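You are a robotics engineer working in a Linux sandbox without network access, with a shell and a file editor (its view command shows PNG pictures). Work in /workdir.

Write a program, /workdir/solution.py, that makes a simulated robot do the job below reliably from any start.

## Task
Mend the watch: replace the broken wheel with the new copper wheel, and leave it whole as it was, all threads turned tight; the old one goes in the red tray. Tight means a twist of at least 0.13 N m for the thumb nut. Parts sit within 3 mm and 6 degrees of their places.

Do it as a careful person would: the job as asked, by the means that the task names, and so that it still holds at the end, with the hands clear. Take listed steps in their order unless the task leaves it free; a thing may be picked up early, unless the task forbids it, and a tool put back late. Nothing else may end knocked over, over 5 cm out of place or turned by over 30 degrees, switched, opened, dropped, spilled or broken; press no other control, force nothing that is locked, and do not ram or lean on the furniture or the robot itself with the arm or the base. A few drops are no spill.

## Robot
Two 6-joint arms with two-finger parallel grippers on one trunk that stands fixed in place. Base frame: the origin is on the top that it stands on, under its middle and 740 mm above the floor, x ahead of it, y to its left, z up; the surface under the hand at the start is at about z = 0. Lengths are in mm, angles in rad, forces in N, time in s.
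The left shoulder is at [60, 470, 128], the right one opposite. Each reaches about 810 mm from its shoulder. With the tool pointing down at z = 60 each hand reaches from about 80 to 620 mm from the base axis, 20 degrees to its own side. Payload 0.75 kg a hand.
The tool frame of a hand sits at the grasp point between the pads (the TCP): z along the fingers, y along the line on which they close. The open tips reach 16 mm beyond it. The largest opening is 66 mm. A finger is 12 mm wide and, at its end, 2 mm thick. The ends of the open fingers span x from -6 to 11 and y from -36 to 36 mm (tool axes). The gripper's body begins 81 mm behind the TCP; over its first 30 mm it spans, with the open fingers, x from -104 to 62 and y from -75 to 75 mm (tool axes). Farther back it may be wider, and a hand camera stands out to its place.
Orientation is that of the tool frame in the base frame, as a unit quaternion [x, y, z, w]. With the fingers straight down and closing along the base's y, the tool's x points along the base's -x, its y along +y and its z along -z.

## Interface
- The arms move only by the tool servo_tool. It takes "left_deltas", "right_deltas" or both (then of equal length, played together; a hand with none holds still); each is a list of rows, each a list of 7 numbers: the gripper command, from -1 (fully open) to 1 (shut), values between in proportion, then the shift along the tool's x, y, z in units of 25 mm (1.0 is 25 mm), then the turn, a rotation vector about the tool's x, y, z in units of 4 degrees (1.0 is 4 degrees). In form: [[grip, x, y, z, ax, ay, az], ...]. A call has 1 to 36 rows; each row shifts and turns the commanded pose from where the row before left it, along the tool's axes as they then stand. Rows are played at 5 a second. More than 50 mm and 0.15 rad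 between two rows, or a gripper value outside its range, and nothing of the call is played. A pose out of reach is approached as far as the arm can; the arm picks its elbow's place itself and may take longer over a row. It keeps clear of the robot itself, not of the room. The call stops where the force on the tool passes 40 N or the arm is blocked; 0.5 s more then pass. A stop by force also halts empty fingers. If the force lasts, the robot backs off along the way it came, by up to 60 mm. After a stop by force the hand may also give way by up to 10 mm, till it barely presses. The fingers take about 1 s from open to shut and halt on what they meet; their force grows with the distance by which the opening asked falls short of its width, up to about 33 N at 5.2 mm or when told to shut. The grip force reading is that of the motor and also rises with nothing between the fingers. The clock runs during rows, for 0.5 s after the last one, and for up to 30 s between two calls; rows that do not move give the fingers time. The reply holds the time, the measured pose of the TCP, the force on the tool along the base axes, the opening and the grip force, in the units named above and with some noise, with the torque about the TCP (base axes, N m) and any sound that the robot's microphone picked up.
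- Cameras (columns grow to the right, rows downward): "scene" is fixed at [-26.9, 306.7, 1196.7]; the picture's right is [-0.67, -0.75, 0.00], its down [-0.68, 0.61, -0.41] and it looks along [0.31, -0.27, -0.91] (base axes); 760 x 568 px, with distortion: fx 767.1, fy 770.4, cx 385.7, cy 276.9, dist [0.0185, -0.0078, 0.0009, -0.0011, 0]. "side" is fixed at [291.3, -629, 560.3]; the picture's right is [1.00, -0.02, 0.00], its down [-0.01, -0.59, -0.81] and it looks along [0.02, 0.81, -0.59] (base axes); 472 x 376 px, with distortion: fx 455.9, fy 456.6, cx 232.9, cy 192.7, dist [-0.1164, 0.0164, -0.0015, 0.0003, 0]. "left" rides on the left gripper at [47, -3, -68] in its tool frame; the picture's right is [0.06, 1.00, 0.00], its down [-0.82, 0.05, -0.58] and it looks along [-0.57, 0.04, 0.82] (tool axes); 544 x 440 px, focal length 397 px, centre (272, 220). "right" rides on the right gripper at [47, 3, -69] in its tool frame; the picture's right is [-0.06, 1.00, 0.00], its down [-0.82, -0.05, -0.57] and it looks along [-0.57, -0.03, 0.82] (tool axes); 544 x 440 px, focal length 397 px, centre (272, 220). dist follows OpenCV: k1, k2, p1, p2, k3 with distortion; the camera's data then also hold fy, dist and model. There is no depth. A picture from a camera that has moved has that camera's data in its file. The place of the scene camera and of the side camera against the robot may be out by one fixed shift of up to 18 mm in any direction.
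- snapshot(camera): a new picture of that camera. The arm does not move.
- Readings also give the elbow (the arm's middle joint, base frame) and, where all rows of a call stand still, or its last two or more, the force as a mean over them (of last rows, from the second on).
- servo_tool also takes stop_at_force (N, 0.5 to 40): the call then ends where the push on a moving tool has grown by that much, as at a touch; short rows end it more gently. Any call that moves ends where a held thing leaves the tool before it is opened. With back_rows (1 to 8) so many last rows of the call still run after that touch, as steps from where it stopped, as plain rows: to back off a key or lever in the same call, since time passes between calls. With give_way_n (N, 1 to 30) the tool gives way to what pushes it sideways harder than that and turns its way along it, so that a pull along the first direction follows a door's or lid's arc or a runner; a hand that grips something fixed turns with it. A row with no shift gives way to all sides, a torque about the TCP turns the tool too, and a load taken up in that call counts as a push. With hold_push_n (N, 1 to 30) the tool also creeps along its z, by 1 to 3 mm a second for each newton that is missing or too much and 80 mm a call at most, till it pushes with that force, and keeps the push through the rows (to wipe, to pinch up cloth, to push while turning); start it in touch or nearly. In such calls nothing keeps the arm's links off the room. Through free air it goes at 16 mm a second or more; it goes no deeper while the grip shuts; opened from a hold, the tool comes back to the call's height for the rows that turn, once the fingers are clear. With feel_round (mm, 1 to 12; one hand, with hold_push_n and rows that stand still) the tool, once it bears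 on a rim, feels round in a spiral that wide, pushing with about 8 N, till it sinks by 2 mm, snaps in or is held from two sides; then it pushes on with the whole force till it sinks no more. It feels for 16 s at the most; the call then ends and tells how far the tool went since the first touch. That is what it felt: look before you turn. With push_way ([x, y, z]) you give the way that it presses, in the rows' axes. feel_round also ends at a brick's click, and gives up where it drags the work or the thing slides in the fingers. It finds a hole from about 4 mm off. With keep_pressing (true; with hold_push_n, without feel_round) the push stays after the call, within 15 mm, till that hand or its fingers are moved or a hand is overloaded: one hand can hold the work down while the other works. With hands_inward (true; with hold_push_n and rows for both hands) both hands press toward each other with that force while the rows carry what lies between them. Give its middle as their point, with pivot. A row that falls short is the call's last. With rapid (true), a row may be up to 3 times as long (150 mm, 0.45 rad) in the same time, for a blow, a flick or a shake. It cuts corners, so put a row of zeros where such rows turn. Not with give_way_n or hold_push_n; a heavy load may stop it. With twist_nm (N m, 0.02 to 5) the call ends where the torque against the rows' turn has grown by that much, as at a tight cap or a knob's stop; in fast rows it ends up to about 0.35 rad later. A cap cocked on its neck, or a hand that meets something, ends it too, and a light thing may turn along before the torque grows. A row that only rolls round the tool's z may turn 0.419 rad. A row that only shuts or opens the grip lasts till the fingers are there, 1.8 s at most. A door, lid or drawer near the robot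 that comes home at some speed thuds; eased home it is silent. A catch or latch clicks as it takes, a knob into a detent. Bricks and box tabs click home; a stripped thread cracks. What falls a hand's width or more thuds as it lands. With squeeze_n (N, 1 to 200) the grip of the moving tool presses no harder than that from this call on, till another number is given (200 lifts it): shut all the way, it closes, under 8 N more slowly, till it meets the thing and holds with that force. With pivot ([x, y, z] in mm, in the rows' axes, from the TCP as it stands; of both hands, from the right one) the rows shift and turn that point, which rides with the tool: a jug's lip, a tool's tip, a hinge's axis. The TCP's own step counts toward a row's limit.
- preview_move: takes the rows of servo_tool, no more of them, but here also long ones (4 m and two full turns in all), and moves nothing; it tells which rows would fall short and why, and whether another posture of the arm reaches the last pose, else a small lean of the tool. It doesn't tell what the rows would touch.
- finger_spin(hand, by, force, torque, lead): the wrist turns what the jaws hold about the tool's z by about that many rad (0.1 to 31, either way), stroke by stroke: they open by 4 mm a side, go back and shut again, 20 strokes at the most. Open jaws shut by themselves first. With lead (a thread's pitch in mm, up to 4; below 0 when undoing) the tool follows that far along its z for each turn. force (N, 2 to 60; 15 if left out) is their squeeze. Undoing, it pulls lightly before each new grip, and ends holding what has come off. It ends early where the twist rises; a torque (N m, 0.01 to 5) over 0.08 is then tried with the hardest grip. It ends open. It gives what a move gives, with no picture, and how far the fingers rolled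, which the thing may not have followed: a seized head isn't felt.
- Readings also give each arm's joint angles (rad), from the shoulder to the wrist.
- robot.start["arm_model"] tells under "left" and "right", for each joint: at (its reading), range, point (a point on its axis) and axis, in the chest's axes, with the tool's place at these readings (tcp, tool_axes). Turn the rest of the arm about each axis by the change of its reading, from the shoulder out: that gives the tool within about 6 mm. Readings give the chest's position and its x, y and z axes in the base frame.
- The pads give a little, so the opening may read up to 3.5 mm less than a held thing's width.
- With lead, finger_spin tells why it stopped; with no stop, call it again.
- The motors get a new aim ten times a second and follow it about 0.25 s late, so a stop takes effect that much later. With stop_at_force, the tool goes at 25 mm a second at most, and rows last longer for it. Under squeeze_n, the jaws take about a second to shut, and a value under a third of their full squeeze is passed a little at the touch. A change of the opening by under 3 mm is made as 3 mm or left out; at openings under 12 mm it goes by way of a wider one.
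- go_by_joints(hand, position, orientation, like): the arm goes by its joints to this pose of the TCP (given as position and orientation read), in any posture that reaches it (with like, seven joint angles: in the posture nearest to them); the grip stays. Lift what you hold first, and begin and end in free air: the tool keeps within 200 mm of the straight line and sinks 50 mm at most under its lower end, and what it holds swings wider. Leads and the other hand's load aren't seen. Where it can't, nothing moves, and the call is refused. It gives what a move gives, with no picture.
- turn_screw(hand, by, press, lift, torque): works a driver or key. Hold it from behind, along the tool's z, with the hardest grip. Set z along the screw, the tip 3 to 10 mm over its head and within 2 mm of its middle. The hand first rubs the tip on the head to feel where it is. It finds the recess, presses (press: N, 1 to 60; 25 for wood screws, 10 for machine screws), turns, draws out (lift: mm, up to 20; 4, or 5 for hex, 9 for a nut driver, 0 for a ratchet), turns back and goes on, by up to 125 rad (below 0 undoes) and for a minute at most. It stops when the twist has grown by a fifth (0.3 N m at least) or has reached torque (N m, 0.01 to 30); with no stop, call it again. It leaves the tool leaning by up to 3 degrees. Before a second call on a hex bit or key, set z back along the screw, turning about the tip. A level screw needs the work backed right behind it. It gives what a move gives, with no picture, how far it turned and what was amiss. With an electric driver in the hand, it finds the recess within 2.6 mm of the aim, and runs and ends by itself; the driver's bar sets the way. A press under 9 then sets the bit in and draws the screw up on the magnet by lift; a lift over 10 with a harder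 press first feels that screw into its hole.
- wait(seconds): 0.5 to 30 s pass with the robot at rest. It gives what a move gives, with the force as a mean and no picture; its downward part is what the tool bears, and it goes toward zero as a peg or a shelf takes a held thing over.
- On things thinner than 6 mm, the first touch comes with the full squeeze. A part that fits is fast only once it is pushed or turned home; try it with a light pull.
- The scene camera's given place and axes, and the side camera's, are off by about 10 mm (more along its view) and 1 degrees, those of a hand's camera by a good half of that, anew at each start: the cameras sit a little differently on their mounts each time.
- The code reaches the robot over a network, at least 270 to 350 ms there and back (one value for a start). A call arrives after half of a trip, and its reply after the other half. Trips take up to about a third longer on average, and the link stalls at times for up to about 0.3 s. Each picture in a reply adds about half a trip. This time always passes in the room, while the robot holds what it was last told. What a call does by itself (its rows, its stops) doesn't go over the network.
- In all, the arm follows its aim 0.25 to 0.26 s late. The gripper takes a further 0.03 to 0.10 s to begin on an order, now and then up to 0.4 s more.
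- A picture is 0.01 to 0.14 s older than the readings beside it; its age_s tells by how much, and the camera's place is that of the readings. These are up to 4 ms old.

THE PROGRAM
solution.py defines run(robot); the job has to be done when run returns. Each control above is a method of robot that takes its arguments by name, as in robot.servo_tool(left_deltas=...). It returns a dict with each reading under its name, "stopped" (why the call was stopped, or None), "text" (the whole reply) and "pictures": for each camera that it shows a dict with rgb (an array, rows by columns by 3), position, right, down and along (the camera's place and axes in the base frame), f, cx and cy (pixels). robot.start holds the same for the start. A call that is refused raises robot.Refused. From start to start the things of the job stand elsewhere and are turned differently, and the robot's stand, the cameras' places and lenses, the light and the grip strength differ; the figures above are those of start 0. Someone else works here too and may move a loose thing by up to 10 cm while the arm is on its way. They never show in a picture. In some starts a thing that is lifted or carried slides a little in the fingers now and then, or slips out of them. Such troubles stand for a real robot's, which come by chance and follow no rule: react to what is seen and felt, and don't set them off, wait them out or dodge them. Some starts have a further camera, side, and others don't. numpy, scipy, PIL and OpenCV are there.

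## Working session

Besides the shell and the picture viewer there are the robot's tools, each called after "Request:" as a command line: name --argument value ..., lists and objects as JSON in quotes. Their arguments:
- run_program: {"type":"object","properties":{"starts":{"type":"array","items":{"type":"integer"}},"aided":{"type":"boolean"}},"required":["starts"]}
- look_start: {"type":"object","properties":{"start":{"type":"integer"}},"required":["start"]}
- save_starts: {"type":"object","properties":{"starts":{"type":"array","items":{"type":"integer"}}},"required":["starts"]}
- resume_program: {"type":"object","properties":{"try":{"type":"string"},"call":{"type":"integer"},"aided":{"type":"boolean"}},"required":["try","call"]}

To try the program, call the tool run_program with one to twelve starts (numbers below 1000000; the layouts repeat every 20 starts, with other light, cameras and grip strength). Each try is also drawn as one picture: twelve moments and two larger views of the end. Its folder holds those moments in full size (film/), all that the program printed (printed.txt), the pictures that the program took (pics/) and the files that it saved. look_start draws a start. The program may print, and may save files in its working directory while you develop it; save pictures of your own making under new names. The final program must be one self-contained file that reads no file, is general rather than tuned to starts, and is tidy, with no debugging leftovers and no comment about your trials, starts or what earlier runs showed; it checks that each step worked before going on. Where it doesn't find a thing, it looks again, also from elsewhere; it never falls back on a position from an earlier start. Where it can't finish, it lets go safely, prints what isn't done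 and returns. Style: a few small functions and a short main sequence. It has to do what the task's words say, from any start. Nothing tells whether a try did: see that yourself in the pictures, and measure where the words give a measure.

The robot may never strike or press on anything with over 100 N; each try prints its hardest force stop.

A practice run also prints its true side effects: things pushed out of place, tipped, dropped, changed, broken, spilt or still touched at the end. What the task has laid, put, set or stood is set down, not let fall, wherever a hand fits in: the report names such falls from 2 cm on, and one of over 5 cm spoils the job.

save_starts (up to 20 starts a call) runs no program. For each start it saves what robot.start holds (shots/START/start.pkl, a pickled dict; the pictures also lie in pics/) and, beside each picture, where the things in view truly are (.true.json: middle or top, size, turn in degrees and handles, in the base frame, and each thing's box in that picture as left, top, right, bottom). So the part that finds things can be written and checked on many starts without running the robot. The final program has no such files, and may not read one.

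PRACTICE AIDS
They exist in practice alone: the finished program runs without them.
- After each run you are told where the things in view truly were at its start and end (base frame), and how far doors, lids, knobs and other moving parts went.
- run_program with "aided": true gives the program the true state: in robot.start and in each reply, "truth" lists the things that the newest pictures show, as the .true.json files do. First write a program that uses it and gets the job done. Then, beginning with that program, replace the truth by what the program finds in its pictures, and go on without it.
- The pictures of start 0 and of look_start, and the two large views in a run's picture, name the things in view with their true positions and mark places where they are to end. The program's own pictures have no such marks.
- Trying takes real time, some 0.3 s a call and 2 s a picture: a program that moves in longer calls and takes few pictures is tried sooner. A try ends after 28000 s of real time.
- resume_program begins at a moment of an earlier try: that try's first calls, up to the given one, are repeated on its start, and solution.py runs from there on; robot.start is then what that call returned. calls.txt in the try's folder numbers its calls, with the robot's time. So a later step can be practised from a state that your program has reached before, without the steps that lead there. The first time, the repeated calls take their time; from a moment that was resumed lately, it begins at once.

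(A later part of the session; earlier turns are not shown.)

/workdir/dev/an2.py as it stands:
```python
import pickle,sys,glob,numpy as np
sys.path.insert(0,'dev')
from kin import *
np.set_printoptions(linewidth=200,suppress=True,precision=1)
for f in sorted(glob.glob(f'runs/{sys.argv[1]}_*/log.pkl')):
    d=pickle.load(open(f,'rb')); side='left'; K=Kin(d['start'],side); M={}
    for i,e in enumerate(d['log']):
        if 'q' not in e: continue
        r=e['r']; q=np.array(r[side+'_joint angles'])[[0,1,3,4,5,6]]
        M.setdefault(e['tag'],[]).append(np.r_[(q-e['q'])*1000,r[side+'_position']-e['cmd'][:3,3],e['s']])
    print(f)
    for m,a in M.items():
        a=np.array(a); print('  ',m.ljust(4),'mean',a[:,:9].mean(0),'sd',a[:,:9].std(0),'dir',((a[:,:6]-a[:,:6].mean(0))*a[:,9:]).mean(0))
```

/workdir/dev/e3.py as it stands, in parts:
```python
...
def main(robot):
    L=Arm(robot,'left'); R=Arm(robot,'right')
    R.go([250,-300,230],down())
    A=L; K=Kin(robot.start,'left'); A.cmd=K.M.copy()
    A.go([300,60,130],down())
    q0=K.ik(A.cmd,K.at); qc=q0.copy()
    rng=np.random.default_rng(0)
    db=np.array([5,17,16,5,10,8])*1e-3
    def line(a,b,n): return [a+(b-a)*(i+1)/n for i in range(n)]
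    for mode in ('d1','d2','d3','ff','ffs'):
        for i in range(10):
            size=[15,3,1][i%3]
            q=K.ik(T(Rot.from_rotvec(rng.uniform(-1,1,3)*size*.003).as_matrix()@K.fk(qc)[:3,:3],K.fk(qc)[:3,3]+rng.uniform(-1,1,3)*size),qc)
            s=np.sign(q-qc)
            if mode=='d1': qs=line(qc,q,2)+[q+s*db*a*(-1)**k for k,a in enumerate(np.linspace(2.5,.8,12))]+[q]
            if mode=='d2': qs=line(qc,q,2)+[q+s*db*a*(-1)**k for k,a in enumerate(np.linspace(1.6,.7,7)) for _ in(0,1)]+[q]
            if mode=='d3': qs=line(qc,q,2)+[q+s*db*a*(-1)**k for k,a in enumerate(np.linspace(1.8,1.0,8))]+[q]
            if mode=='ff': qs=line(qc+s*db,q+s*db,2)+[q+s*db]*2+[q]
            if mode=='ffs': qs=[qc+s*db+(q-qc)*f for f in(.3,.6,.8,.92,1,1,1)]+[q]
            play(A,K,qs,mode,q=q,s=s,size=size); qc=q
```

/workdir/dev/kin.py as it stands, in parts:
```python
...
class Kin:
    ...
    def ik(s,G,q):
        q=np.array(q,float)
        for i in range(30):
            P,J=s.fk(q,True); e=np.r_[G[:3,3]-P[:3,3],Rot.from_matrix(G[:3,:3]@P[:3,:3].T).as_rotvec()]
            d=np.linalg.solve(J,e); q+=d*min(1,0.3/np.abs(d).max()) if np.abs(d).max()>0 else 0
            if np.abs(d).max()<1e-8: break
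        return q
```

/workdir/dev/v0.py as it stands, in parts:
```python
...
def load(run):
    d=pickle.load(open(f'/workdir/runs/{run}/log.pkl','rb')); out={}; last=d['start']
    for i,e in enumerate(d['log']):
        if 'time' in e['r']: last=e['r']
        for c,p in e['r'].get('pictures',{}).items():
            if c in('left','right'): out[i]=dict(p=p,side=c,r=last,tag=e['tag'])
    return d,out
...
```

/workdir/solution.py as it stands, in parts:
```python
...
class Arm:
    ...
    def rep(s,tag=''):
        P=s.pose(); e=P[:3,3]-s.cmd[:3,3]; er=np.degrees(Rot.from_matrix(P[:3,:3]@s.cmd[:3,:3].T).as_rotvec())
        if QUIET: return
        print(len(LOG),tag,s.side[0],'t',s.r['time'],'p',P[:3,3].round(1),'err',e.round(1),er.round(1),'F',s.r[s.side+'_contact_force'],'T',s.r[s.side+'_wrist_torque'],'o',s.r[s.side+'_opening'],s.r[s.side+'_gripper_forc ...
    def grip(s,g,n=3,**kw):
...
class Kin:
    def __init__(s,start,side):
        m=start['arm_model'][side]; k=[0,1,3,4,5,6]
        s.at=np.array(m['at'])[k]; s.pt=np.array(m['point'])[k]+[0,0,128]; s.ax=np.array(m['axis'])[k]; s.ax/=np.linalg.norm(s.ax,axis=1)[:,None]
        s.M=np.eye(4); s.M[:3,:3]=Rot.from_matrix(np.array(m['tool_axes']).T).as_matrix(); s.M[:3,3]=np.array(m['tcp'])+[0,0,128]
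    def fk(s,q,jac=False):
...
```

```bash
cd /workdir; python3 - <<'EOF'
s=open('dev/e3.py').read()
s=s.replace("            if mode=='d1'","            if mode[0]=='d': s=np.array([1,1,-1,1,1,1])\n            if mode=='d1'")
s=s.replace("for mode in ('d1','d2','d3','ff','ffs'):","for mode in ('d1','d2','d3','ff','ffs'):")
s=s.replace("range(10)","range(9)")
open('dev/e3.py','w').write(s)
s=open('dev/an2.py').read()
s=s.replace("q=np.array(r[side+'_joint angles'])[[0,1,3,4,5,6]]","P=np.eye(4); P[:3,:3]=Rot.from_quat(r[side+'_orientation']).as_matrix(); P[:3,3]=r[side+'_position']; q=K.ik(P,e['q'])")
open('dev/an2.py','w').write(s)
EOF
cat dev/base0.py dev/kin.py dev/e3.py > solution.py
```

```text
(no output)
```

Request:
run_program --starts '[0,7]' --aided true

```text
start 0: the program ran to its end; ended at 148 s after 47 calls; force stops 0; side effects: none; picture: runs/005_start0/film.png
truly, at the start (base frame, mm): brass centre wheel middle [318.0, 60.0, 27.0], turned -90.0 degrees; copper wheel middle [145.0, -134.0, 9.0], turned -156.0 degrees; small steel wheel middle [298.0, 25.0, 21.0], turned 71.0 degrees; dial ring middle [318.0, 60.0, 36.0], turned -90.0 degrees; short hour hand middle [309.0, 44.0, 46.0], turned 150.0 degrees; long minute hand middle [343.0, 60.0, 56.0], turned -90.0 degrees; thumb nut middle [354.0, -2.0, 45.0], turned -90.0 degrees; thumb nut middle [354.0, 122.0, 45.0], turned -90.0 degrees; thumb nut middle [246.0, 60.0, 45.0], turned -90.0 degrees; centre cap middle [318.0, 60.0, 68.0], turned -90.0 degrees; broken wheel middle [307.0, 103.0, 21.0], turned -66.0 degrees; watch scrap top [321.0, -151.0, 4.0], turned 2.0 degrees; watch case middle [358.0, 60.0, 38.0], turned -90.0 degrees; red tray middle [321.0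, -151.0, 10.0], turned 2.0 degrees; leaflet middle [621.0, 91.0, 133.0], turned -87.0 degrees; green plug middle [407.0, 518.0, 6.0], turned -90.0 degrees
truly, at the end (base frame, mm): brass centre wheel middle [318.0, 60.0, 27.0], turned -90.0 degrees; copper wheel middle [145.0, -134.0, 9.0], turned -156.0 degrees; small steel wheel middle [298.0, 25.0, 21.0], turned 71.0 degrees; dial ring middle [318.0, 60.0, 36.0], turned -90.0 degrees; short hour hand middle [309.0, 44.0, 46.0], turned 150.0 degrees; long minute hand middle [343.0, 60.0, 56.0], turned -90.0 degrees; thumb nut middle [354.0, -2.0, 45.0], turned -90.0 degrees; thumb nut middle [354.0, 122.0, 45.0], turned -90.0 degrees; thumb nut middle [246.0, 60.0, 45.0], turned -90.0 degrees; centre cap middle [318.0, 60.0, 68.0], turned -90.0 degrees; broken wheel middle [307.0, 103.0, 21.0], turned -66.0 degrees; watch scrap top [321.0, -151.0, 4.0], turned 2.0 degrees; watch case middle [358.0, 60.0, 38.0], turned -90.0 degrees; red tray middle [321.0, -151.0, 10.0], turned 2.0 degrees; leaflet middle [621.0, 91.0, 133.0], turned -87.0 degrees; green plug middle [407.0, 518.0, 6.0], turned -90.0 degrees

start 7: the program ran to its end; ended at 144 s after 47 calls; force stops 0; side effects: none; picture: runs/005_start7/film.png
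truly, at the start (base frame, mm): brass centre wheel middle [318.0, 60.0, 27.0], turned -90.0 degrees; copper wheel middle [171.0, -212.0, 9.0], turned 27.0 degrees; small steel wheel middle [298.0, 25.0, 21.0], turned 71.0 degrees; dial ring middle [318.0, 60.0, 36.0], turned -90.0 degrees; short hour hand middle [309.0, 44.0, 46.0], turned 150.0 degrees; long minute hand middle [343.0, 60.0, 56.0], turned -90.0 degrees; thumb nut middle [354.0, -2.0, 45.0], turned -90.0 degrees; thumb nut middle [354.0, 122.0, 45.0], turned -90.0 degrees; thumb nut middle [246.0, 60.0, 45.0], turned -90.0 degrees; centre cap middle [318.0, 60.0, 68.0], turned -90.0 degrees; broken wheel middle [307.0, 103.0, 21.0], turned -66.0 degrees; watch scrap top [281.0, -163.0, 4.0], turned -133.0 degrees; red tray middle [281.0, -163.0, 10.0], turned -133.0 degrees; watch case middle [358.0, 60.0, 38.0], turned -90.0 degrees; leaflet middle [607.0, 108.0, 133.0], turned -88.0 degrees; green plug middle [407.0, 518.0, 6.0], turned -90.0 degrees
truly, at the end (base frame, mm): brass centre wheel middle [318.0, 60.0, 27.0], turned -90.0 degrees; copper wheel middle [171.0, -212.0, 9.0], turned 27.0 degrees; small steel wheel middle [298.0, 25.0, 21.0], turned 71.0 degrees; dial ring middle [318.0, 60.0, 36.0], turned -90.0 degrees; short hour hand middle [309.0, 44.0, 46.0], turned 150.0 degrees; long minute hand middle [343.0, 60.0, 56.0], turned -90.0 degrees; thumb nut middle [354.0, -2.0, 45.0], turned -90.0 degrees; thumb nut middle [354.0, 122.0, 45.0], turned -90.0 degrees; thumb nut middle [246.0, 60.0, 45.0], turned -90.0 degrees; centre cap middle [318.0, 60.0, 68.0], turned -90.0 degrees; broken wheel middle [307.0, 103.0, 21.0], turned -66.0 degrees; watch scrap top [281.0, -163.0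, 4.0], turned -133.0 degrees; watch case middle [358.0, 60.0, 38.0], turned -90.0 degrees; red tray middle [281.0, -163.0, 10.0], turned -133.0 degrees; leaflet middle [607.0, 108.0, 133.0], turned -88.0 degrees; green plug middle [407.0, 518.0, 6.0], turned -90.0 degrees
```

```bash
cd /workdir; python3 dev/an2.py 005
```

```text
runs/005_start0/log.pkl
   d1   mean [ 2.2  5.6  2.7 -9.3 -1.   2.4  0.5  0.7 -3.3] sd [1.9 3.9 4.3 1.1 3.  2.4 0.8 1.  1.3] dir [ 0.  0.  0. -0.  0.  0.]
   d2   mean [ 1.5  5.8 -0.4 -8.4  2.2  3.3  0.7  0.8 -2.6] sd [1.2 2.1 4.7 2.2 2.6 2.6 0.8 0.8 1.2] dir [ 0. -0.  0.  0.  0.  0.]
   d3   mean [ 0.7  4.9  4.9 -7.3 -2.8  1.3  0.6  1.1 -3.7] sd [0.8 2.2 2.5 0.9 2.5 1.4 0.4 0.6 0.9] dir [ 0.  0. -0.  0. -0.  0.]
   ff   mean [ 1.   9.8 -0.9 -6.5  2.7  0.8  0.6  0.6 -4.1] sd [2.3 4.4 7.3 2.7 4.  2.2 1.  1.6 2.1] dir [1.2 1.8 5.1 1.6 1.9 1.4]
   ffs  mean [-0.4  2.6  4.6 -5.9 -1.   0.8  0.6  1.6 -2.4] sd [1.9 5.2 5.9 1.4 3.1 3.  0.9 1.1 2.6] dir [1.2 4.5 4.8 0.9 1.3 2.5]
runs/005_start7/log.pkl
   d1   mean [ 0.1  6.4  2.5 -3.6 -0.7  0.7  0.4  0.7 -3.6] sd [1.1 2.2 3.6 1.9 3.1 1.8 0.7 0.3 0.7] dir [-0.  0. -0.  0.  0. -0.]
   d2   mean [-0.5  7.  -0.9 -2.4  1.4 -0.5  0.7  0.3 -2.9] sd [1.1 1.8 2.  1.4 2.6 2.8 0.3 0.6 0.6] dir [ 0.  0. -0.  0.  0.  0.]
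   d3   mean [-0.7  6.6  4.2 -2.6 -3.4 -2.3  0.6  0.7 -4.1] sd [0.6 1.9 2.6 1.5 2.5 2.1 0.3 0.6 1. ] dir [-0.  0.  0. -0. -0. -0.]
   ff   mean [ 0.9 10.3 -2.6 -3.3  3.3 -0.6  0.3  0.  -3.7] sd [2.5 2.8 6.7 2.2 4.2 2.9 1.2 1.3 1.7] dir [2.2 1.4 5.9 1.7 3.  1.2]
   ffs  mean [-1.6  3.9  4.5 -3.1 -1.7 -0.4  0.6  1.4 -2.9] sd [1.8 5.9 7.2 1.6 4.6 3.2 0.8 1.5 2.2] dir [1.4 5.2 5.8 1.3 3.2 2.4]
```

```bash
cd /workdir; cat > dev/core.py <<'EOF'
import cv2
import numpy as np
from numpy.linalg import inv, norm
from scipy.ndimage import gaussian_filter1d
from scipy.optimize import least_squares
from scipy.spatial.transform import Rotation

# ---------------------------------------------------------------- geometry

UP = np.array([0.0, 0.0, 1.0])


def pose(position=(0, 0, 0), turn=(0, 0, 0)):
    """A 4 x 4 pose from a position and a rotation vector or matrix."""
    out = np.eye(4)
    turn = np.asarray(turn, float)
    out[:3, :3] = turn if turn.ndim == 2 else cv2.Rodrigues(turn)[0]
    out[:3, 3] = position
    return out


def place(frame, points):
    return np.asarray(points, float) @ frame[:3, :3].T + frame[:3, 3]


def gap(a, b):
    """Shift and rotation vector that lead from pose a to pose b, in their common axes."""
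    return np.r_[b[:3, 3] - a[:3, 3], Rotation.from_matrix(b[:3, :3] @ a[:3, :3].T).as_rotvec()]


def nudged(frame, step):
    return pose(frame[:3, 3] + step[:3], cv2.Rodrigues(np.asarray(step[3:], float))[0] @ frame[:3, :3])


def raised(frame, height):
    return pose((0, 0, height)) @ frame


def polar(radius, degrees, z=0.0):
    angle = np.radians(degrees)
    return np.stack(np.broadcast_arrays(radius * np.cos(angle), radius * np.sin(angle), z), -1)


def upright(position, degrees=0.0):
    return pose(position, UP * np.radians(degrees))


def heading(frame):
    return np.degrees(np.arctan2(frame[1, 0], frame[0, 0]))


def lean(frame):
    return np.degrees(np.arccos(np.clip(frame[2, 2], -1, 1)))


def wrap(degrees, period=360.0):
    return (degrees + period / 2) % period - period / 2


TIP = 16.0
HAND_DOWN = pose((0, 0, TIP), np.diag([-1.0, 1.0, -1.0]))


def pointing_down(tips, degrees):
    """The tool with its axis upright, its fingertips at tips and its camera looking towards degrees."""
    return upright(tips, degrees) @ HAND_DOWN


# ---------------------------------------------------------------- pictures

BRIGHT = np.array([1, 1, 1]) / 3
WARM = np.array([0.7, 0.0, -0.7])
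BLUE = -WARM
GREEN = np.array([-0.8, 1.0, -0.2])


class View:
    """A picture and the pose of the camera that took it."""

    def __init__(self, picture, camera):
        self.rgb = picture["rgb"]
        self.camera = camera
        self.lens = np.array([[picture["f"], 0, picture["cx"] - 0.5],
                              [0, picture.get("fy", picture["f"]), picture["cy"] - 0.5], [0, 0, 1.0]])
        self.dist = np.array(picture.get("dist", np.zeros(5)), float)
        self.log = cv2.GaussianBlur(np.log(self.rgb.astype(np.float32) + 12), (0, 0), 0.6)
        self.blind = np.ones(self.rgb.shape[:2], np.uint8)
        self.blind[3:-3, 3:-3] = 0

    def project(self, points):
        local = (np.asarray(points, float) - self.camera[:3, 3]) @ self.camera[:3, :3]
        depth = np.maximum(local[..., 2], 5.0)
        x, y = local[..., 0] / depth, local[..., 1] / depth
        if self.dist.any():
            k1, k2, p1, p2, k3 = self.dist
            r2 = np.minimum(x * x + y * y, 1.0)
            scale = 1 + r2 * (k1 + r2 * (k2 + r2 * k3))
            x, y = (x * scale + 2 * p1 * x * y + p2 * (r2 + 2 * x * x),
                    y * scale + 2 * p2 * x * y + p1 * (r2 + 2 * y * y))
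        return np.stack([self.lens[0, 0] * x + self.lens[0, 2], self.lens[1, 1] * y + self.lens[1, 2]], -1)

    def sample(self, pixels, image=None):
        pixels = np.clip(pixels, -9, 9999).astype(np.float32)
        return cv2.remap(self.log if image is None else image, pixels[..., 0], pixels[..., 1],
                         cv2.INTER_LINEAR, borderMode=cv2.BORDER_REPLICATE)

    def sees(self, pixels):
        rows, columns = self.blind.shape
        return self.blind[np.clip(pixels[..., 1], 0, rows - 1).round().astype(int),
                          np.clip(pixels[..., 0], 0, columns - 1).round().astype(int)] == 0

    def hide(self, points, margin=3):
        """Leave out the part of the picture that the hull of these points covers."""
        hull = cv2.convexHull(np.clip(self.project(points), -3000, 3000).astype(np.int32))
        cv2.fillConvexPoly(self.blind, hull, 1)
        if margin:
            cv2.polylines(self.blind, [hull], True, 1, 2 * margin)


def camera_of(picture):
    axes = np.array([picture["right"], picture["down"], picture["along"]]).T
    return pose(picture["position"], Rotation.from_matrix(axes).as_matrix())


class Curve:
    """Points on an edge, with its direction, the way across it, and what changes on that way.

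    change is a weighting of the log colours that rises across the edge, "line" for a dark
    line, or "any" for any change of colour.
    """

    def __init__(self, points, along, across, change):
        self.points, self.along, self.across = np.broadcast_arrays(points, along, across)
        self.change = change

    def only(self, keep):
        return Curve(self.points[keep], self.along[keep], self.across[keep], self.change)


def circle(radius, z, change, count=60, centre=(0, 0)):
    degrees = (np.arange(count) + 0.5) * 360 / count
    return Curve(polar(radius, degrees, z) + [*centre[:2], 0], polar(1, degrees + 90), polar(1, degrees), change)


def lines(starts, ends, change, count, across=None):
    starts, ends = np.atleast_2d(starts, ends)
    share = (np.arange(count) + 0.5) / count
    points = (starts[:, None] + share[:, None] * (ends - starts)[:, None]).reshape(-1, 3)
    along = np.repeat((ends - starts) / norm(ends - starts, axis=1)[:, None], count, 0)
    return Curve(points, along, np.cross(along, UP) if across is None else np.asarray(across, float), change)


def find_edges(view, frame, curve, reach):
    """Search across a curve for its edge. Gives its visible points, their finds, normals and success."""
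    curve = curve.only(view.sees(view.project(place(frame, curve.points))))
    if not len(curve.points):
        return np.zeros((0, 3)), np.zeros((0, 2)), np.zeros((0, 2)), np.zeros(0, bool)
    at = view.project(place(frame, curve.points))
    normal = (view.project(place(frame, curve.points + 0.1 * curve.along)) - at)[:, ::-1] * [1, -1]
    normal /= norm(normal, axis=1)[:, None] + 1e-12
    outward = view.project(place(frame, curve.points + 0.1 * curve.across)) - at
    normal *= np.where((normal * outward).sum(1) < 0, -1, 1)[:, None]
    steps = np.arange(-reach - 3, reach + 3.01, 0.5)
    profile = view.sample(at[:, None] + steps[:, None] * normal[:, None])
    if isinstance(curve.change, np.ndarray):
        strength = 2 * gaussian_filter1d(profile @ curve.change, 2, axis=1, order=1)
    elif curve.change == "line":
        strength = 4 * gaussian_filter1d(profile @ BRIGHT, 2, axis=1, order=2)
    else:
        strength = 1.2 * norm(gaussian_filter1d(profile, 2, axis=1, order=1), axis=-1)
    strength, steps = strength[:, 5:-5], steps[5:-5]
    before, here, after = strength[:, :-2], strength[:, 1:-1], strength[:, 2:]
    score = np.minimum(here, 0.15) * np.exp(-0.5 * (steps[1:-1] / reach) ** 2) * (here >= before) * (here > after)
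    best = np.arange(len(at)), score.argmax(1)
    bend = np.minimum(before[best] - 2 * here[best] + after[best], -1e-9)
    offset = steps[1:-1][best[1]] + np.clip(0.25 * (before[best] - after[best]) / bend, -0.5, 0.5)
    return curve.points, at + offset[:, None] * normal, normal, score[best] > 0.012


def fit(view, shape, guess, slack, reaches):
    """Fit a shape's edges to a picture.

    shape gives the curves as seen from an eye point in its own frame. slack is how far the
    pose may be from guess (mm and rad). Gives the pose, the share of the visible edge points
    that agree with it, and their number.
    """
    step, stiffness = np.zeros(6), np.diag(1 / np.maximum(slack, 1e-6) ** 2)
    for reach in reaches:
        frame = nudged(guess, step)
        curves = shape(place(inv(frame), view.camera[:3, 3]))
        points, finds, normals, found = map(np.concatenate, zip(*(find_edges(view, frame, c, reach) for c in curves)))
        if found.sum() < 6:
            return guess, 0.0, 0

        def misses(trial):
            return ((view.project(place(nudged(guess, trial), points)) - finds) * normals).sum(1)

        miss = misses(step)
        slope = np.array([misses(step + 1e-4 * axis) - miss for axis in np.eye(6)]).T / 1e-4
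        for turn in range(5):
            weight = found / (1 + (miss / max(0.4, reach / (2 + 2 * turn))) ** 2)
            step = step - np.linalg.solve(slope.T @ (slope * weight[:, None]) + stiffness,
                                          slope.T @ (weight * miss) + stiffness @ step)
            miss = misses(step)
    agree = found & (abs(miss) < 1.0)
    return nudged(guess, step), agree.mean(), int(agree.sum())


# ---------------------------------------------------------------- shapes

def finger_corners(opening, side):
    """Tip corners (near, far, outer) and two points up the finger (far inner, near outer)."""
    return (np.array([[8.2, 0, TIP], [-1.6, 0, TIP], [8.2, 2, TIP], [-17.9, 4.55, -29], [16.4, 19.3, -24]])
            + [0, opening / 2, 0]) * [1, side, 1]


def finger_edges(opening):
    curves = []
    for side in (1, -1):
        near, far, outer, far_up, outer_up = finger_corners(opening, side)
        curves += [lines(near + 0.12 * (far - near), far + 0.12 * (near - far), BRIGHT, 14, (0, -side, 0)),
                   lines(far + 0.05 * (far_up - far), far_up, BRIGHT, 25, (0, -side, 0)),
                   lines(outer + 0.05 * (outer_up - outer), outer_up, BRIGHT, 25, (1, side, 0))]
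    return curves


def finger_hull(opening, side):
    near, far, outer, far_up, outer_up = finger_corners(opening, side)
    return np.array([near, far, outer, far + 1.4 * (far_up - far), outer + 1.4 * (outer_up - outer)])


def dial_ticks(degrees, inner, outer, count):
    return lines(polar(inner, degrees, 8), polar(outer, degrees, 8), "line", count)


DIAL_RIMS = [circle(86, 8, -BRIGHT, 180), circle(40, 8, BRIGHT, 90)]
DIAL_HOURS = [dial_ticks(np.arange(30, 360, 30), 74, 78.5, 5)]
DIAL_PRINT = DIAL_HOURS + [circle(42, 8, "line", 90), circle(60, 8, "line", 150), circle(83, 8, "line", 120),
                           dial_ticks(np.arange(0, 360, 6), 79.8, 81.5, 2)]
DIAL_SEAT = pose((0, 0, 32))


# ---------------------------------------------------------------- arms

class Trouble(Exception):
    """A step did not work."""


JOINTS = [0, 1, 3, 4, 5, 6]
STICTION = np.array([3.8, 13, 11, 3.8, 7, 6]) * 1e-3
SHAKE = [(-1) ** k * size * STICTION * [1, 1, -1, 1, 1, 1] for k, size in enumerate(np.linspace(2.1, 0.7, 10))]


class Arm:
    """One arm, steered in the frame of the watch.

    The joints' readings are off, so every sight of the watch refits their offsets and the
    arm's place. The joints also stick, so precise moves end with a fading shake.
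    """

    def __init__(self, robot, side, watch):
        self.robot, self.side = robot, side
        start = robot.start
        model = start["arm_model"][side]
        chest = np.array(start["chest position"])
        self.rest = np.array(model["at"])[JOINTS]
        self.limits = np.array(model["range"])[JOINTS]
        self.pivots = np.array(model["point"])[JOINTS] + chest
        self.axes = np.array(model["axis"])[JOINTS]
        self.axes /= norm(self.axes, axis=1)[:, None]
        self.tool_at_rest = pose(model["tcp"] + chest, Rotation.from_matrix(np.array(model["tool_axes"]).T).as_matrix())
        self.joints = self.rest
        self.note(start)
        self.command = self.tool_at_rest
        self.sag = np.array([0, 6e-3, 1e-3, 0, 0, 0])
        self.grip = -1.0
        self.first_base = self.base = inv(watch)
        self.errors = np.zeros(12)
        self.sights = []
        self.given_mount = inv(self.reading) @ camera_of(start["pictures"][side])
        self.mount = self.given_mount

    # -- kinematics

    def forward(self, joints, slopes=False):
        frame, axes, pivots = np.eye(4), [], []
        for axis, pivot, angle in zip(self.axes, self.pivots, joints - self.rest):
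            axes.append(frame[:3, :3] @ axis)
            pivots.append(place(frame, pivot))
            turn = cv2.Rodrigues(axis * angle)[0]
            frame = frame @ pose(pivot - turn @ pivot, turn)
        frame = frame @ self.tool_at_rest
        return (frame, np.hstack([np.cross(axes, frame[:3, 3] - pivots), axes]).T) if slopes else frame

    def inverse(self, goal, joints):
        for _ in range(40):
            frame, slopes = self.forward(joints, True)
            step = np.linalg.solve(slopes, gap(frame, goal))
            joints = joints + step * min(1.0, 0.3 / (abs(step).max() + 1e-12))
            joints[2] = max(joints[2], 0.02)
            if abs(step).max() < 1e-6:
                break
        return joints

    def joints_for(self, tool):
        """The readings at which the tool truly has this pose."""
        return self.inverse(inv(self.base) @ tool, self.joints + self.errors[:6]) - self.errors[:6]

    @property
    def tool(self):
        return self.base @ self.forward(self.joints + self.errors[:6])

    # -- readings and pictures

    def note(self, reply):
        side = self.side
        self.reply = reply
        self.reading = pose(reply[side + "_position"], Rotation.from_quat(reply[side + "_orientation"]).as_matrix())
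        self.joints = self.inverse(self.reading, np.array(reply[side + "_joint angles"])[JOINTS])
        self.opening = reply[side + "_opening"]

    def find_mount(self, picture):
        """Fix where the camera sits on the hand from the outline of the open fingers."""
        view = View(picture, self.given_mount)
        tips = pose((0, 0, TIP))
        curves = [Curve(c.points - TIP * UP, c.along, c.across, c.change) for c in finger_edges(self.opening)]
        seen, share, _ = fit(view, lambda eye: curves, tips, [4, 4, 4, .007, .007, .007], (30, 25, 15, 8, 4, 2, 2))
        if share > 0.7:
            self.mount = tips @ inv(seen) @ self.given_mount
        return share > 0.7

    def look(self):
        picture = self.robot.snapshot(camera=self.side)["pictures"][self.side]
        view = View(picture, self.tool @ self.mount)
        for side in (1, -1):
            view.hide(place(self.tool, finger_hull(self.opening, side)))
        return view

    def learn(self, tool):
        """Refit the arm's errors, now that the tool was seen to have this pose."""
        self.sights = self.sights[-14:] + [(self.joints, tool)]
        far = np.array([norm(gap(seen, tool) * [1, 1, 1, 30, 30, 30]) for _, seen in self.sights])
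        doubt = 0.4 + far / 60
        doubt[-1] = 0.15
        prior = np.r_[[0.04] * 6, 20, 20, 2, 0.003, 0.003, 0.05]

        def misses(errors):
            base = pose(errors[6:9], errors[9:]) @ self.first_base
            each = [gap(base @ self.forward(joints + errors[:6]), seen) * [1, 1, 1, 100, 100, 100] / sigma
                    for (joints, seen), sigma in zip(self.sights, doubt)]
            return np.concatenate(each + [errors / prior])

        self.errors = least_squares(misses, self.errors, x_scale=prior, max_nfev=4).x
        self.base = pose(self.errors[6:9], self.errors[9:]) @ self.first_base

    # -- motion

    def play(self, commands, **options):
        """Send the commanded pose through these poses, one a row."""
        for first in range(0, len(commands), 36):
            rows = []
            for goal in commands[first:first + 36]:
                step = gap(np.eye(4), inv(self.command) @ goal)
                rows.append([self.grip, *(step[:3] / 25).tolist(), *(np.degrees(step[3:]) / 4).tolist()])
                self.command = goal
            self.note(self.robot.servo_tool(**{self.side + "_deltas": rows}, **options))
            if self.reply["stopped"] or any("out of reach" in key for key in self.reply):
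                self.command = self.forward(self.joints - self.sag)
                return False
        return True

    def route(self, goal, stride):
        """Commands on the straight way to the commanded pose goal."""
        step = gap(self.command, goal)
        rows = int(max(norm(step[:3]) / stride, norm(step[3:]) / 0.13)) + 1
        return [nudged(self.command, step * (k + 1) / rows) for k in range(rows)]

    def go(self, tool, stride=20.0, shake=False):
        aim = self.joints_for(tool) - self.sag
        commands = self.route(self.forward(aim), stride)
        if shake:
            commands += [self.forward(aim + offset) for offset in SHAKE]
        done = self.play(commands + [self.forward(aim)])
        if done and shake:
            self.sag = self.sag + 0.7 * (self.joints - aim - self.sag)
        return done

    def set_opening(self, width, rows=1, **options):
        self.grip = float(np.clip(1 - width / 33, -1, 1))
        self.play([self.command] * rows, **options)
EOF
cat > dev/devlog.py <<'EOF'

# ================= development only =================
import pickle, sys, traceback, base64, zlib
np.set_printoptions(linewidth=220, suppress=True, precision=2)
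LOG = []
NOTES = []
class Spy:
    def __init__(s, robot):
        s.robot = robot; s.start = robot.start; s.Refused = robot.Refused; s.tag = ''
    def __getattr__(s, name):
        def call(**kw):
            r = getattr(s.robot, name)(**kw)
            k = dict(r); k['pictures'] = {c: {**p, 'rgb': cv2.imencode('.png', p['rgb'])[1].tobytes()} for c, p in r.get('pictures', {}).items()}
            f = sys._getframe(1); st = []
            while f and len(st) < 8: st.append(f.f_code.co_name); f = f.f_back
            LOG.append(dict(name=name, kw=kw, r=k, tag=s.tag, stack=st))
            return r
        return call
def extra(r):
    std = ('time', 'left_', 'right_', 'chest', 'left joints', 'right joints', 'truth')
    return ' | '.join(l for l in r['text'].split('\n') if l and not l.startswith(std))
def rep(a, tag=''):
    r = a.reply; t = a.tool; s = a.side
    print(len(LOG), tag, s[0], 't%.0f' % r['time'], 'tips', place(t, (0, 0, TIP)), 'lean', np.degrees(gap(pointing_down((0,0,0), heading(t) + 180), t)[3:5]), 'yaw %.1f' % wrap(heading(t) + 180),
          'cmd-', gap(a.reading, a.command)[:3], 'F', r[s + '_contact_force'], 'Tz', r[s + '_wrist_torque'][2], 'o', a.opening, r[s + '_gripper_force'], extra(r), flush=True)
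def truth(robot, name):
    for e in LOG[::-1] + [dict(r=robot.start)]:
        T = [t for t in e['r'].get('truth', []) if t['name'] == name]
        if T: return [(t['centre'], t['yaw'], t['tilt']) for t in T]
_look = Arm.look
def look(self):
    v = _look(self); LOG[-1].update(camera=v.camera.copy(), tool=self.tool, opening=self.opening, joints=self.joints, mount=self.mount); v.entry = LOG[-1]; return v
Arm.look = look
STATE = {}
def keep(*objs):
    STATE[len(LOG)] = pickle.dumps([{k: v for k, v in o.__dict__.items() if k not in ('robot', 'reply')} for o in objs])
def restore(robot, blob, *classes):
    out = []
    for c, d in zip(classes, pickle.loads(zlib.decompress(base64.b64decode(blob)))):
        o = c.__new__(c); o.__dict__.update(d); o.robot = robot
        if c is Arm: o.note(robot.start)
        out.append(o)
    return out
def run(robot):
    robot = Spy(robot)
    try: main(robot)
    finally: pickle.dump(dict(start=robot.start, log=LOG, state=STATE, notes=NOTES), open('log.pkl', 'wb'))
EOF
cat > dev/x_common.py <<'EOF'
def sight_dial(a, first=False):
    v = a.look(); g = DIAL_SEAT
    if first:
        g, s, n = fit(v, lambda e: DIAL_RIMS, g, [20, 20, 20, .1, .1, .01], (40, 30, 20, 10, 5))
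        g, s, n = fit(v, lambda e: DIAL_RIMS + DIAL_HOURS, g, [20, 20, 20, .1, .1, .1], (20, 20, 10, 5))
    else:
        g, s, n = fit(v, lambda e: DIAL_RIMS + DIAL_HOURS, g, [5, 5, 5, .02, .02, .02], (12, 6))
    g, s, n = fit(v, lambda e: DIAL_PRINT, g, [5, 5, 5, .02, .02, .02], (3, 2, 1.5))
    t = DIAL_SEAT @ inv(g) @ a.tool
    print('   sight', len(LOG) - 1, '%.2f' % s, n, gap(a.tool, t) * [1, 1, 1, 57, 57, 57])
    if n > 80 and s > .5: a.learn(t); v.entry['seen'] = t @ a.mount
    return v
def settle(a, tool, tol=.4, n=3):
    for i in range(n):
        a.go(tool, shake=True); e = gap(tool, a.tool)
        print('   settle', e * [1, 1, 1, 57, 57, 57])
        if norm(e[:2]) < tol and abs(e[2]) < 2 * tol: break
def glide(a, tool, stride=3., **kw):
    q0 = a.joints; q1 = a.joints_for(tool); n = int(norm(gap(a.tool, tool)[:3]) / stride) + 1
    pre = np.clip((q1 - q0) / .002, -1, 1) * STICTION - a.sag
    t0 = a.tool; st = gap(t0, tool)
    qs = [a.joints_for(nudged(t0, st * (k + 1) / n)) + pre for k in range(n)]
    return a.play([a.forward(q) for q in [q0 + pre] + qs + qs[-1:] + [q1 - a.sag]], **kw)
EOF
cat > dev/e4.py <<'EOF'
def main(robot):
    c = truth(robot, 'dial ring')[0][0]; W = pose((c[0], c[1], 0))
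    L, R = Arm(robot, 'left', W), Arm(robot, 'right', W)
    for a in (L, R): print(a.find_mount(robot.start['pictures'][a.side]), gap(a.given_mount, a.mount))
    R.go(inv(W) @ pointing_down((250, -300, 200), 0))
    a = L
    a.go(pointing_down((-20, 0, 140), 0)); sight_dial(a, True)
    a.go(pointing_down((0, 30, 110), -70)); sight_dial(a)
    a.go(pointing_down((-20, 20, 110), 60)); sight_dial(a)
    a.grip = 1 - 30 / 33
    a.go(pointing_down((2, 0, 82), 0), shake=True); sight_dial(a)
    settle(a, pointing_down((2, 0, 78), 0)); rep(a)
    glide(a, pointing_down((2, 0, 64), 0)); rep(a, 'down'); sight_dial(a); rep(a)
    settle(a, pointing_down((2, 0, 64), 0)); rep(a)
    keep(L, R)
    a.set_opening(0); rep(a, 'shut'); sight_dial(a)
    keep(L, R)
    for k in range(6):
        a.play(a.route(raised(a.command, 6), 3)); rep(a, 'pull'); sight_dial(a); print(truth(robot, 'centre cap'))
EOF
cat dev/core.py dev/devlog.py dev/x_common.py dev/e4.py > solution.py
cat > dev/t6.py <<'EOF'
import sys,pickle; sys.path.insert(0,'/workdir/dev')
import core
from core import *
np.set_printoptions(linewidth=220, suppress=True, precision=2)
class R: pass
f0=core.fit
def f1(*a):
    r=f0(*a); print('%.2f'%r[1],end=' '); return r
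core.fit=f1
for i in range(20):
    R.start=pickle.load(open(f'shots/{i}/start.pkl','rb'))
    for s in('left','right'):
        a=Arm(R,s,np.eye(4)); ok=a.find_mount(R.start['pictures'][s]); print(gap(a.given_mount,a.mount)*[1,1,1,57,57,57],end=' ')
    print()
EOF
time python3 dev/t6.py
```

```text
0.97 [-0.55 -0.18 -3.33 -0.41 -0.21 -0.2 ] 0.98 [-1.28  0.15  8.33  0.13 -0.24 -0.11] 
0.91 [-2.24 -2.64 -4.26 -0.01  0.11  0.06] 0.99 [ 10.02   3.   -12.21   0.1   -0.3    0.45] 
0.97 [-2.32  0.18 -1.39 -0.65 -0.13 -0.04] 1.00 [ 5.36  2.39 -8.7  -0.21  0.36 -0.09] 
0.97 [ 4.38 -0.48 -9.33  0.13 -0.43 -0.15] 0.96 [-3.55 -1.28  4.   -0.23  0.1   0.1 ] 
0.99 [ 3.6   0.23 -2.44  0.07  0.06 -0.19] 0.97 [ 0.04  0.6   2.8   0.04 -0.31  0.35] 
0.89 [-0.23  1.35 -6.49 -0.31  0.1  -0.1 ] 0.83 [ 2.66 -1.53 -1.04  0.4   0.14 -0.28] 
0.91 [ 1.68 -2.13 -5.67 -0.16  0.15 -0.2 ] 0.98 [-0.22 -1.18  5.48  0.6   0.01  0.13] 
0.97 [ 3.37 -1.38 -7.83 -0.09  0.14 -0.4 ] 0.90 [-5.05  2.3  -3.67  0.01 -0.05  0.12] 
0.98 [ 1.46 -0.   -9.5  -0.47 -0.44  0.16] 0.99 [-5.83  4.44  4.31 -0.27 -0.58  0.1 ] 
0.84 [-1.04 -0.62  4.62 -0.19 -0.16 -0.15] 0.95 [-4.32  4.05  4.18  0.07 -0.29 -0.05] 
1.00 [-4.3   1.79  8.24 -0.15  0.06 -0.48] 0.96 [-1.28  0.85 -5.61  0.35 -0.47 -0.21] 
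0.92 [-1.8  -2.19  3.67  0.04 -0.    0.02] 0.98 [ 0.13  1.79  6.31  0.31  0.23 -0.13] 
0.98 [-6.71 -1.99  6.98 -0.32  0.   -0.53] 0.39 [0. 0. 0. 0. 0. 0.] 
0.99 [ 1.05 -0.25  1.1  -0.28  0.29 -0.52] 0.99 [-2.48 -1.19 -2.68 -0.51  0.29  0.58] 
0.54 [0. 0. 0. 0. 0. 0.] 0.97 [-4.42  0.35  8.11 -0.2  -0.12  0.  ] 
0.43 [0. 0. 0. 0. 0. 0.] 0.99 [ 5.36  1.11  2.94  0.38 -0.02 -0.01] 
0.91 [ 3.64 -0.96 -3.09  0.12  0.34 -0.23] 0.97 [ 0.92 -2.53 -5.81  0.15  0.26  0.53] 
0.90 [ 0.08 -4.93  5.62 -0.06 -0.18 -0.22] 0.97 [-1.89 -2.92  2.19 -0.37 -0.27  0.4 ] 
0.97 [-2.    0.43 -3.26 -0.01  0.03  0.  ] 0.92 [ 4.06 -3.83  2.03  0.33  0.17  0.17] 
0.99 [-8.01  0.25  8.29 -0.07 -0.49  0.46] 0.93 [ 0.58  4.3  -4.99 -0.57 -0.15  0.78] 
real	0m1.015s
user	0m1.015s
sys	0m0.106s
```

```bash
cd /workdir; python3 - <<'EOF'
s=open('dev/core.py').read()
old=s[s.index("        seen, share, _ = fit(view, lambda eye: curves, tips"):s.index("        if share > 0.7:")]
new='''        tries = [fit(view, lambda eye: curves, pose((x, y, TIP + z)), [4, 4, 4, .007, .007, .007], (20, 12, 6, 3, 2))
                 for x, y, z in [(0, 0, 0), (5, 0, 3), (-5, 0, -3), (0, 4, 0), (0, -4, 0), (-5, 0, 8), (5, 0, -8)]]
        seen, share, _ = max(tries, key=lambda found: found[2])
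'''
s=s.replace(old,new); open('dev/core.py','w').write(s)
EOF
python3 dev/t6.py | sed -n '13p;15p;16p'; cat dev/core.py dev/devlog.py dev/x_common.py dev/e4.py > solution.py
```

```text
0.60 0.98 0.22 0.51 0.40 0.24 0.98 [-6.71 -1.99  6.98 -0.32 -0.   -0.53] 0.22 0.32 0.38 0.39 0.44 0.33 0.37 [0. 0. 0. 0. 0. 0.] 
0.55 0.40 0.30 0.26 0.99 0.54 0.59 [-1.15  4.3   3.4  -0.08 -0.21 -0.03] 0.97 0.97 0.16 0.43 0.44 0.15 0.97 [-4.42  0.35  8.11 -0.2  -0.12  0.  ] 
0.41 0.34 0.45 0.18 0.39 0.25 0.40 [0. 0. 0. 0. 0. 0.] 0.43 0.29 0.99 0.39 0.39 0.99 0.40 [ 5.36  1.11  2.93  0.38 -0.01 -0.01] 
```

Request:
run_program --starts '[0]' --aided true

```text
start 0: the program ran to its end; ended at 59 s after 31 calls; force stops 0; side effects: watch cap is still touched; picture: runs/006_start0/film.png
truly, at the start (base frame, mm): brass centre wheel middle [318.0, 60.0, 27.0], turned -90.0 degrees; copper wheel middle [145.0, -134.0, 9.0], turned -156.0 degrees; small steel wheel middle [298.0, 25.0, 21.0], turned 71.0 degrees; dial ring middle [318.0, 60.0, 36.0], turned -90.0 degrees; short hour hand middle [309.0, 44.0, 46.0], turned 150.0 degrees; long minute hand middle [343.0, 60.0, 56.0], turned -90.0 degrees; thumb nut middle [354.0, -2.0, 45.0], turned -90.0 degrees; thumb nut middle [354.0, 122.0, 45.0], turned -90.0 degrees; thumb nut middle [246.0, 60.0, 45.0], turned -90.0 degrees; centre cap middle [318.0, 60.0, 68.0], turned -90.0 degrees; broken wheel middle [307.0, 103.0, 21.0], turned -66.0 degrees; watch scrap top [321.0, -151.0, 4.0], turned 2.0 degrees; watch case middle [358.0, 60.0, 38.0], turned -90.0 degrees; red tray middle [321.0, -151.0, 10.0], turned 2.0 degrees; leaflet middle [621.0, 91.0, 133.0], turned -87.0 degrees; green plug middle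 [407.0, 518.0, 6.0], turned -90.0 degrees
truly, at the end (base frame, mm): brass centre wheel middle [318.0, 60.0, 27.0], turned -90.0 degrees; copper wheel middle [145.0, -134.0, 9.0], turned -156.0 degrees; small steel wheel middle [298.0, 26.0, 21.0], turned 71.0 degrees; dial ring middle [318.0, 60.0, 36.0], turned -90.0 degrees; short hour hand middle [309.0, 44.0, 46.0], turned 150.0 degrees; long minute hand middle [343.0, 60.0, 56.0], turned -90.0 degrees; thumb nut middle [354.0, -2.0, 45.0], turned -90.0 degrees; thumb nut middle [354.0, 123.0, 45.0], turned -90.0 degrees; thumb nut middle [246.0, 60.0, 45.0], turned -90.0 degrees; centre cap middle [318.0, 61.0, 97.0], turned -90.0 degrees; broken wheel middle [307.0, 103.0, 21.0], turned -66.0 degrees; watch scrap top [321.0, -151.0, 4.0], turned 2.0 degrees; watch case middle [358.0, 60.0, 38.0], turned -90.0 degrees; red tray middle [321.0, -151.0, 10.0], turned 2.0 degrees; leaflet middle [621.0, 91.0, 133.0], turned -87.0 degrees
0.21  0.11  0.09  0.15 -0.    0.05]
   sight 8 0.98 203 [-0.3   0.15 -0.06 -0.24 -0.13 -0.08]
   settle [ 1.34  0.96 -1.36  0.38  0.19  0.1 ]
   settle [-1.07  0.37 -2.18  0.28 -0.03 -0.1 ]
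   settle [-0.03 -0.15 -0.31 -0.07  0.07 -0.11]
12  l t31 tips [ 1.95 -0.17 77.69] lean [-0.07  0.07] yaw -0.1 cmd- [-0.48 -0.11  5.13] F [3.5, -6.6, -0.1] Tz 0.01 o 30.0 0.1 
13 down l t34 tips [ 2.04  1.17 65.93] lean [-0.15 -0.29] yaw 0.3 cmd- [-0.4  -1.44  3.09] F [0.9, -0.6, -0.2] Tz 0.01 o 30.0 0.0 
   sight 13 0.97 162 [-0.3  -0.28 -0.01  0.1   0.02  0.04]
14  l t34 tips [ 1.76  0.93 65.92] lean [-0.05 -0.27] yaw 0.3 cmd- [-0.4  -1.44  3.09] F [0.9, -0.6, -0.2] Tz 0.01 o 30.0 0.0 
   settle [-0.5   1.74 -1.06 -0.06 -0.17  0.11]
   settle [ 0.5  -0.66  4.76 -0.18 -0.16 -0.08]
   settle [-1.61  0.12 -2.54  0.29  0.18 -0.03]
17  l t44 tips [ 0.34  0.2  61.46] lean [0.29 0.18] yaw -0.0 cmd- [ 1.15 -1.11  4.99] F [-0.3, 1.5, -1.5] Tz 0.02 o 30.0 0.1 
18 shut l t46 tips [ 0.45 -0.04 61.57] lean [0.17 0.18] yaw -0.0 cmd- [ 1.05 -0.91  4.89] F [0.2, -0.1, 0.3] Tz 0.03 o 14.9 33.6 
   sight 18 0.97 142 [ 0.18  0.14  0.09 -0.03 -0.03 -0.  ]
20 pull l t48 tips [ 1.07 -0.1  64.76] lean [0.25 0.27] yaw -0.1 cmd- [ 0.55 -0.71  7.79] F [-1.7, 1.6, -4.2] Tz 0.01 o 14.9 32.5 heard: pop
   sight 20 0.98 150 [-0.27  0.01  0.05 -0.11 -0.11  0.01]
[([318.0, 60.0, 71.0], -90.0, 0)]
22 pull l t50 tips [ 0.48  0.35 67.66] lean [0.51 0.32] yaw -0.1 cmd- [ 0.85 -1.11 10.89] F [-0.2, -0.2, -5.1] Tz 0.01 o 14.9 33.4 
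   sight 22 0.97 156 [ 0.1  -0.07  0.29 -0.04 -0.01  0.06]
[([318.0, 60.0, 74.0], -90.0, 0)]
24 pull l t52 tips [ 0.39  0.73 72.55] lean [0.72 0.45] yaw -0.1 cmd- [ 0.95 -1.51 12.19] F [-0.6, -0.1, -4.5] Tz 0.02 o 14.9 33.5 
   sight 24 0.97 167 [ 0.03  0.    0.09 -0.04  0.02  0.  ]
[([318.0, 61.0, 79.0], -90.0, 1)]
26 pull l t54 tips [ 0.11  1.16 78.27] lean [0.47 0.37] yaw -0.2 cmd- [ 1.25 -2.01 12.49] F [0.1, -0.3, -4.4] Tz 0.03 o 14.9 33.5 
   sight 26 0.97 181 [ 0.08 -0.03 -0.04  0.19  0.08  0.06]
[([318.0, 61.0, 84.0], -90.0, 0)]
28 pull l t56 tips [ 0.96 -0.   85.38] lean [0.61 0.33] yaw -0.1 cmd- [ 0.45 -0.81 11.29] F [-1.0, 0.0, -4.9] Tz -0.01 o 14.9 33.4 
   sight 28 0.94 185 [-0.11  0.24 -0.15 -0.19  0.01 -0.09]
[([318.0, 60.0, 91.0], -90.0, 0)]
30 pull l t58 tips [ 0.6   0.95 90.17] lean [0.56 0.45] yaw -0.4 cmd- [ 0.65 -1.61 12.39] F [0.3, -1.1, -4.0] Tz -0.02 o 14.9 33.4 
   sight 30 0.93 188 [-0.08 -0.21  0.21  0.04 -0.02  0.03]
[([318.0, 61.0, 97.0], -90.0, 1)]
```

```bash
cd /workdir; cut -c1-230 runs/006_start0/printed.txt | head -20
```

```text
True [-0.55 -0.18 -3.33 -0.01 -0.   -0.  ]
True [-1.28  0.15  8.33  0.   -0.   -0.  ]
   sight 2 0.95 388 [-3.73  0.35  1.31 -2.24  3.04  2.92]
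   sight 4 0.90 336 [ 0.28 -1.03  0.31  0.02  0.05 -0.03]
   sight 6 0.94 234 [ 0.21  0.11  0.09  0.15 -0.    0.05]
   sight 8 0.98 203 [-0.3   0.15 -0.06 -0.24 -0.13 -0.08]
   settle [ 1.34  0.96 -1.36  0.38  0.19  0.1 ]
   settle [-1.07  0.37 -2.18  0.28 -0.03 -0.1 ]
   settle [-0.03 -0.15 -0.31 -0.07  0.07 -0.11]
12  l t31 tips [ 1.95 -0.17 77.69] lean [-0.07  0.07] yaw -0.1 cmd- [-0.48 -0.11  5.13] F [3.5, -6.6, -0.1] Tz 0.01 o 30.0 0.1 
13 down l t34 tips [ 2.04  1.17 65.93] lean [-0.15 -0.29] yaw 0.3 cmd- [-0.4  -1.44  3.09] F [0.9, -0.6, -0.2] Tz 0.01 o 30.0 0.0 
   sight 13 0.97 162 [-0.3  -0.28 -0.01  0.1   0.02  0.04]
14  l t34 tips [ 1.76  0.93 65.92] lean [-0.05 -0.27] yaw 0.3 cmd- [-0.4  -1.44  3.09] F [0.9, -0.6, -0.2] Tz 0.01 o 30.0 0.0 
   settle [-0.5   1.74 -1.06 -0.06 -0.17  0.11]
   settle [ 0.5  -0.66  4.76 -0.18 -0.16 -0.08]
   settle [-1.61  0.12 -2.54  0.29  0.18 -0.03]
17  l t44 tips [ 0.34  0.2  61.46] lean [0.29 0.18] yaw -0.0 cmd- [ 1.15 -1.11  4.99] F [-0.3, 1.5, -1.5] Tz 0.02 o 30.0 0.1 
18 shut l t46 tips [ 0.45 -0.04 61.57] lean [0.17 0.18] yaw -0.0 cmd- [ 1.05 -0.91  4.89] F [0.2, -0.1, 0.3] Tz 0.03 o 14.9 33.6 
   sight 18 0.97 142 [ 0.18  0.14  0.09 -0.03 -0.03 -0.  ]
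20 pull l t48 tips [ 1.07 -0.1  64.76] lean [0.25 0.27] yaw -0.1 cmd- [ 0.55 -0.71  7.79] F [-1.7, 1.6, -4.2] Tz 0.01 o 14.9 32.5 heard: pop
```

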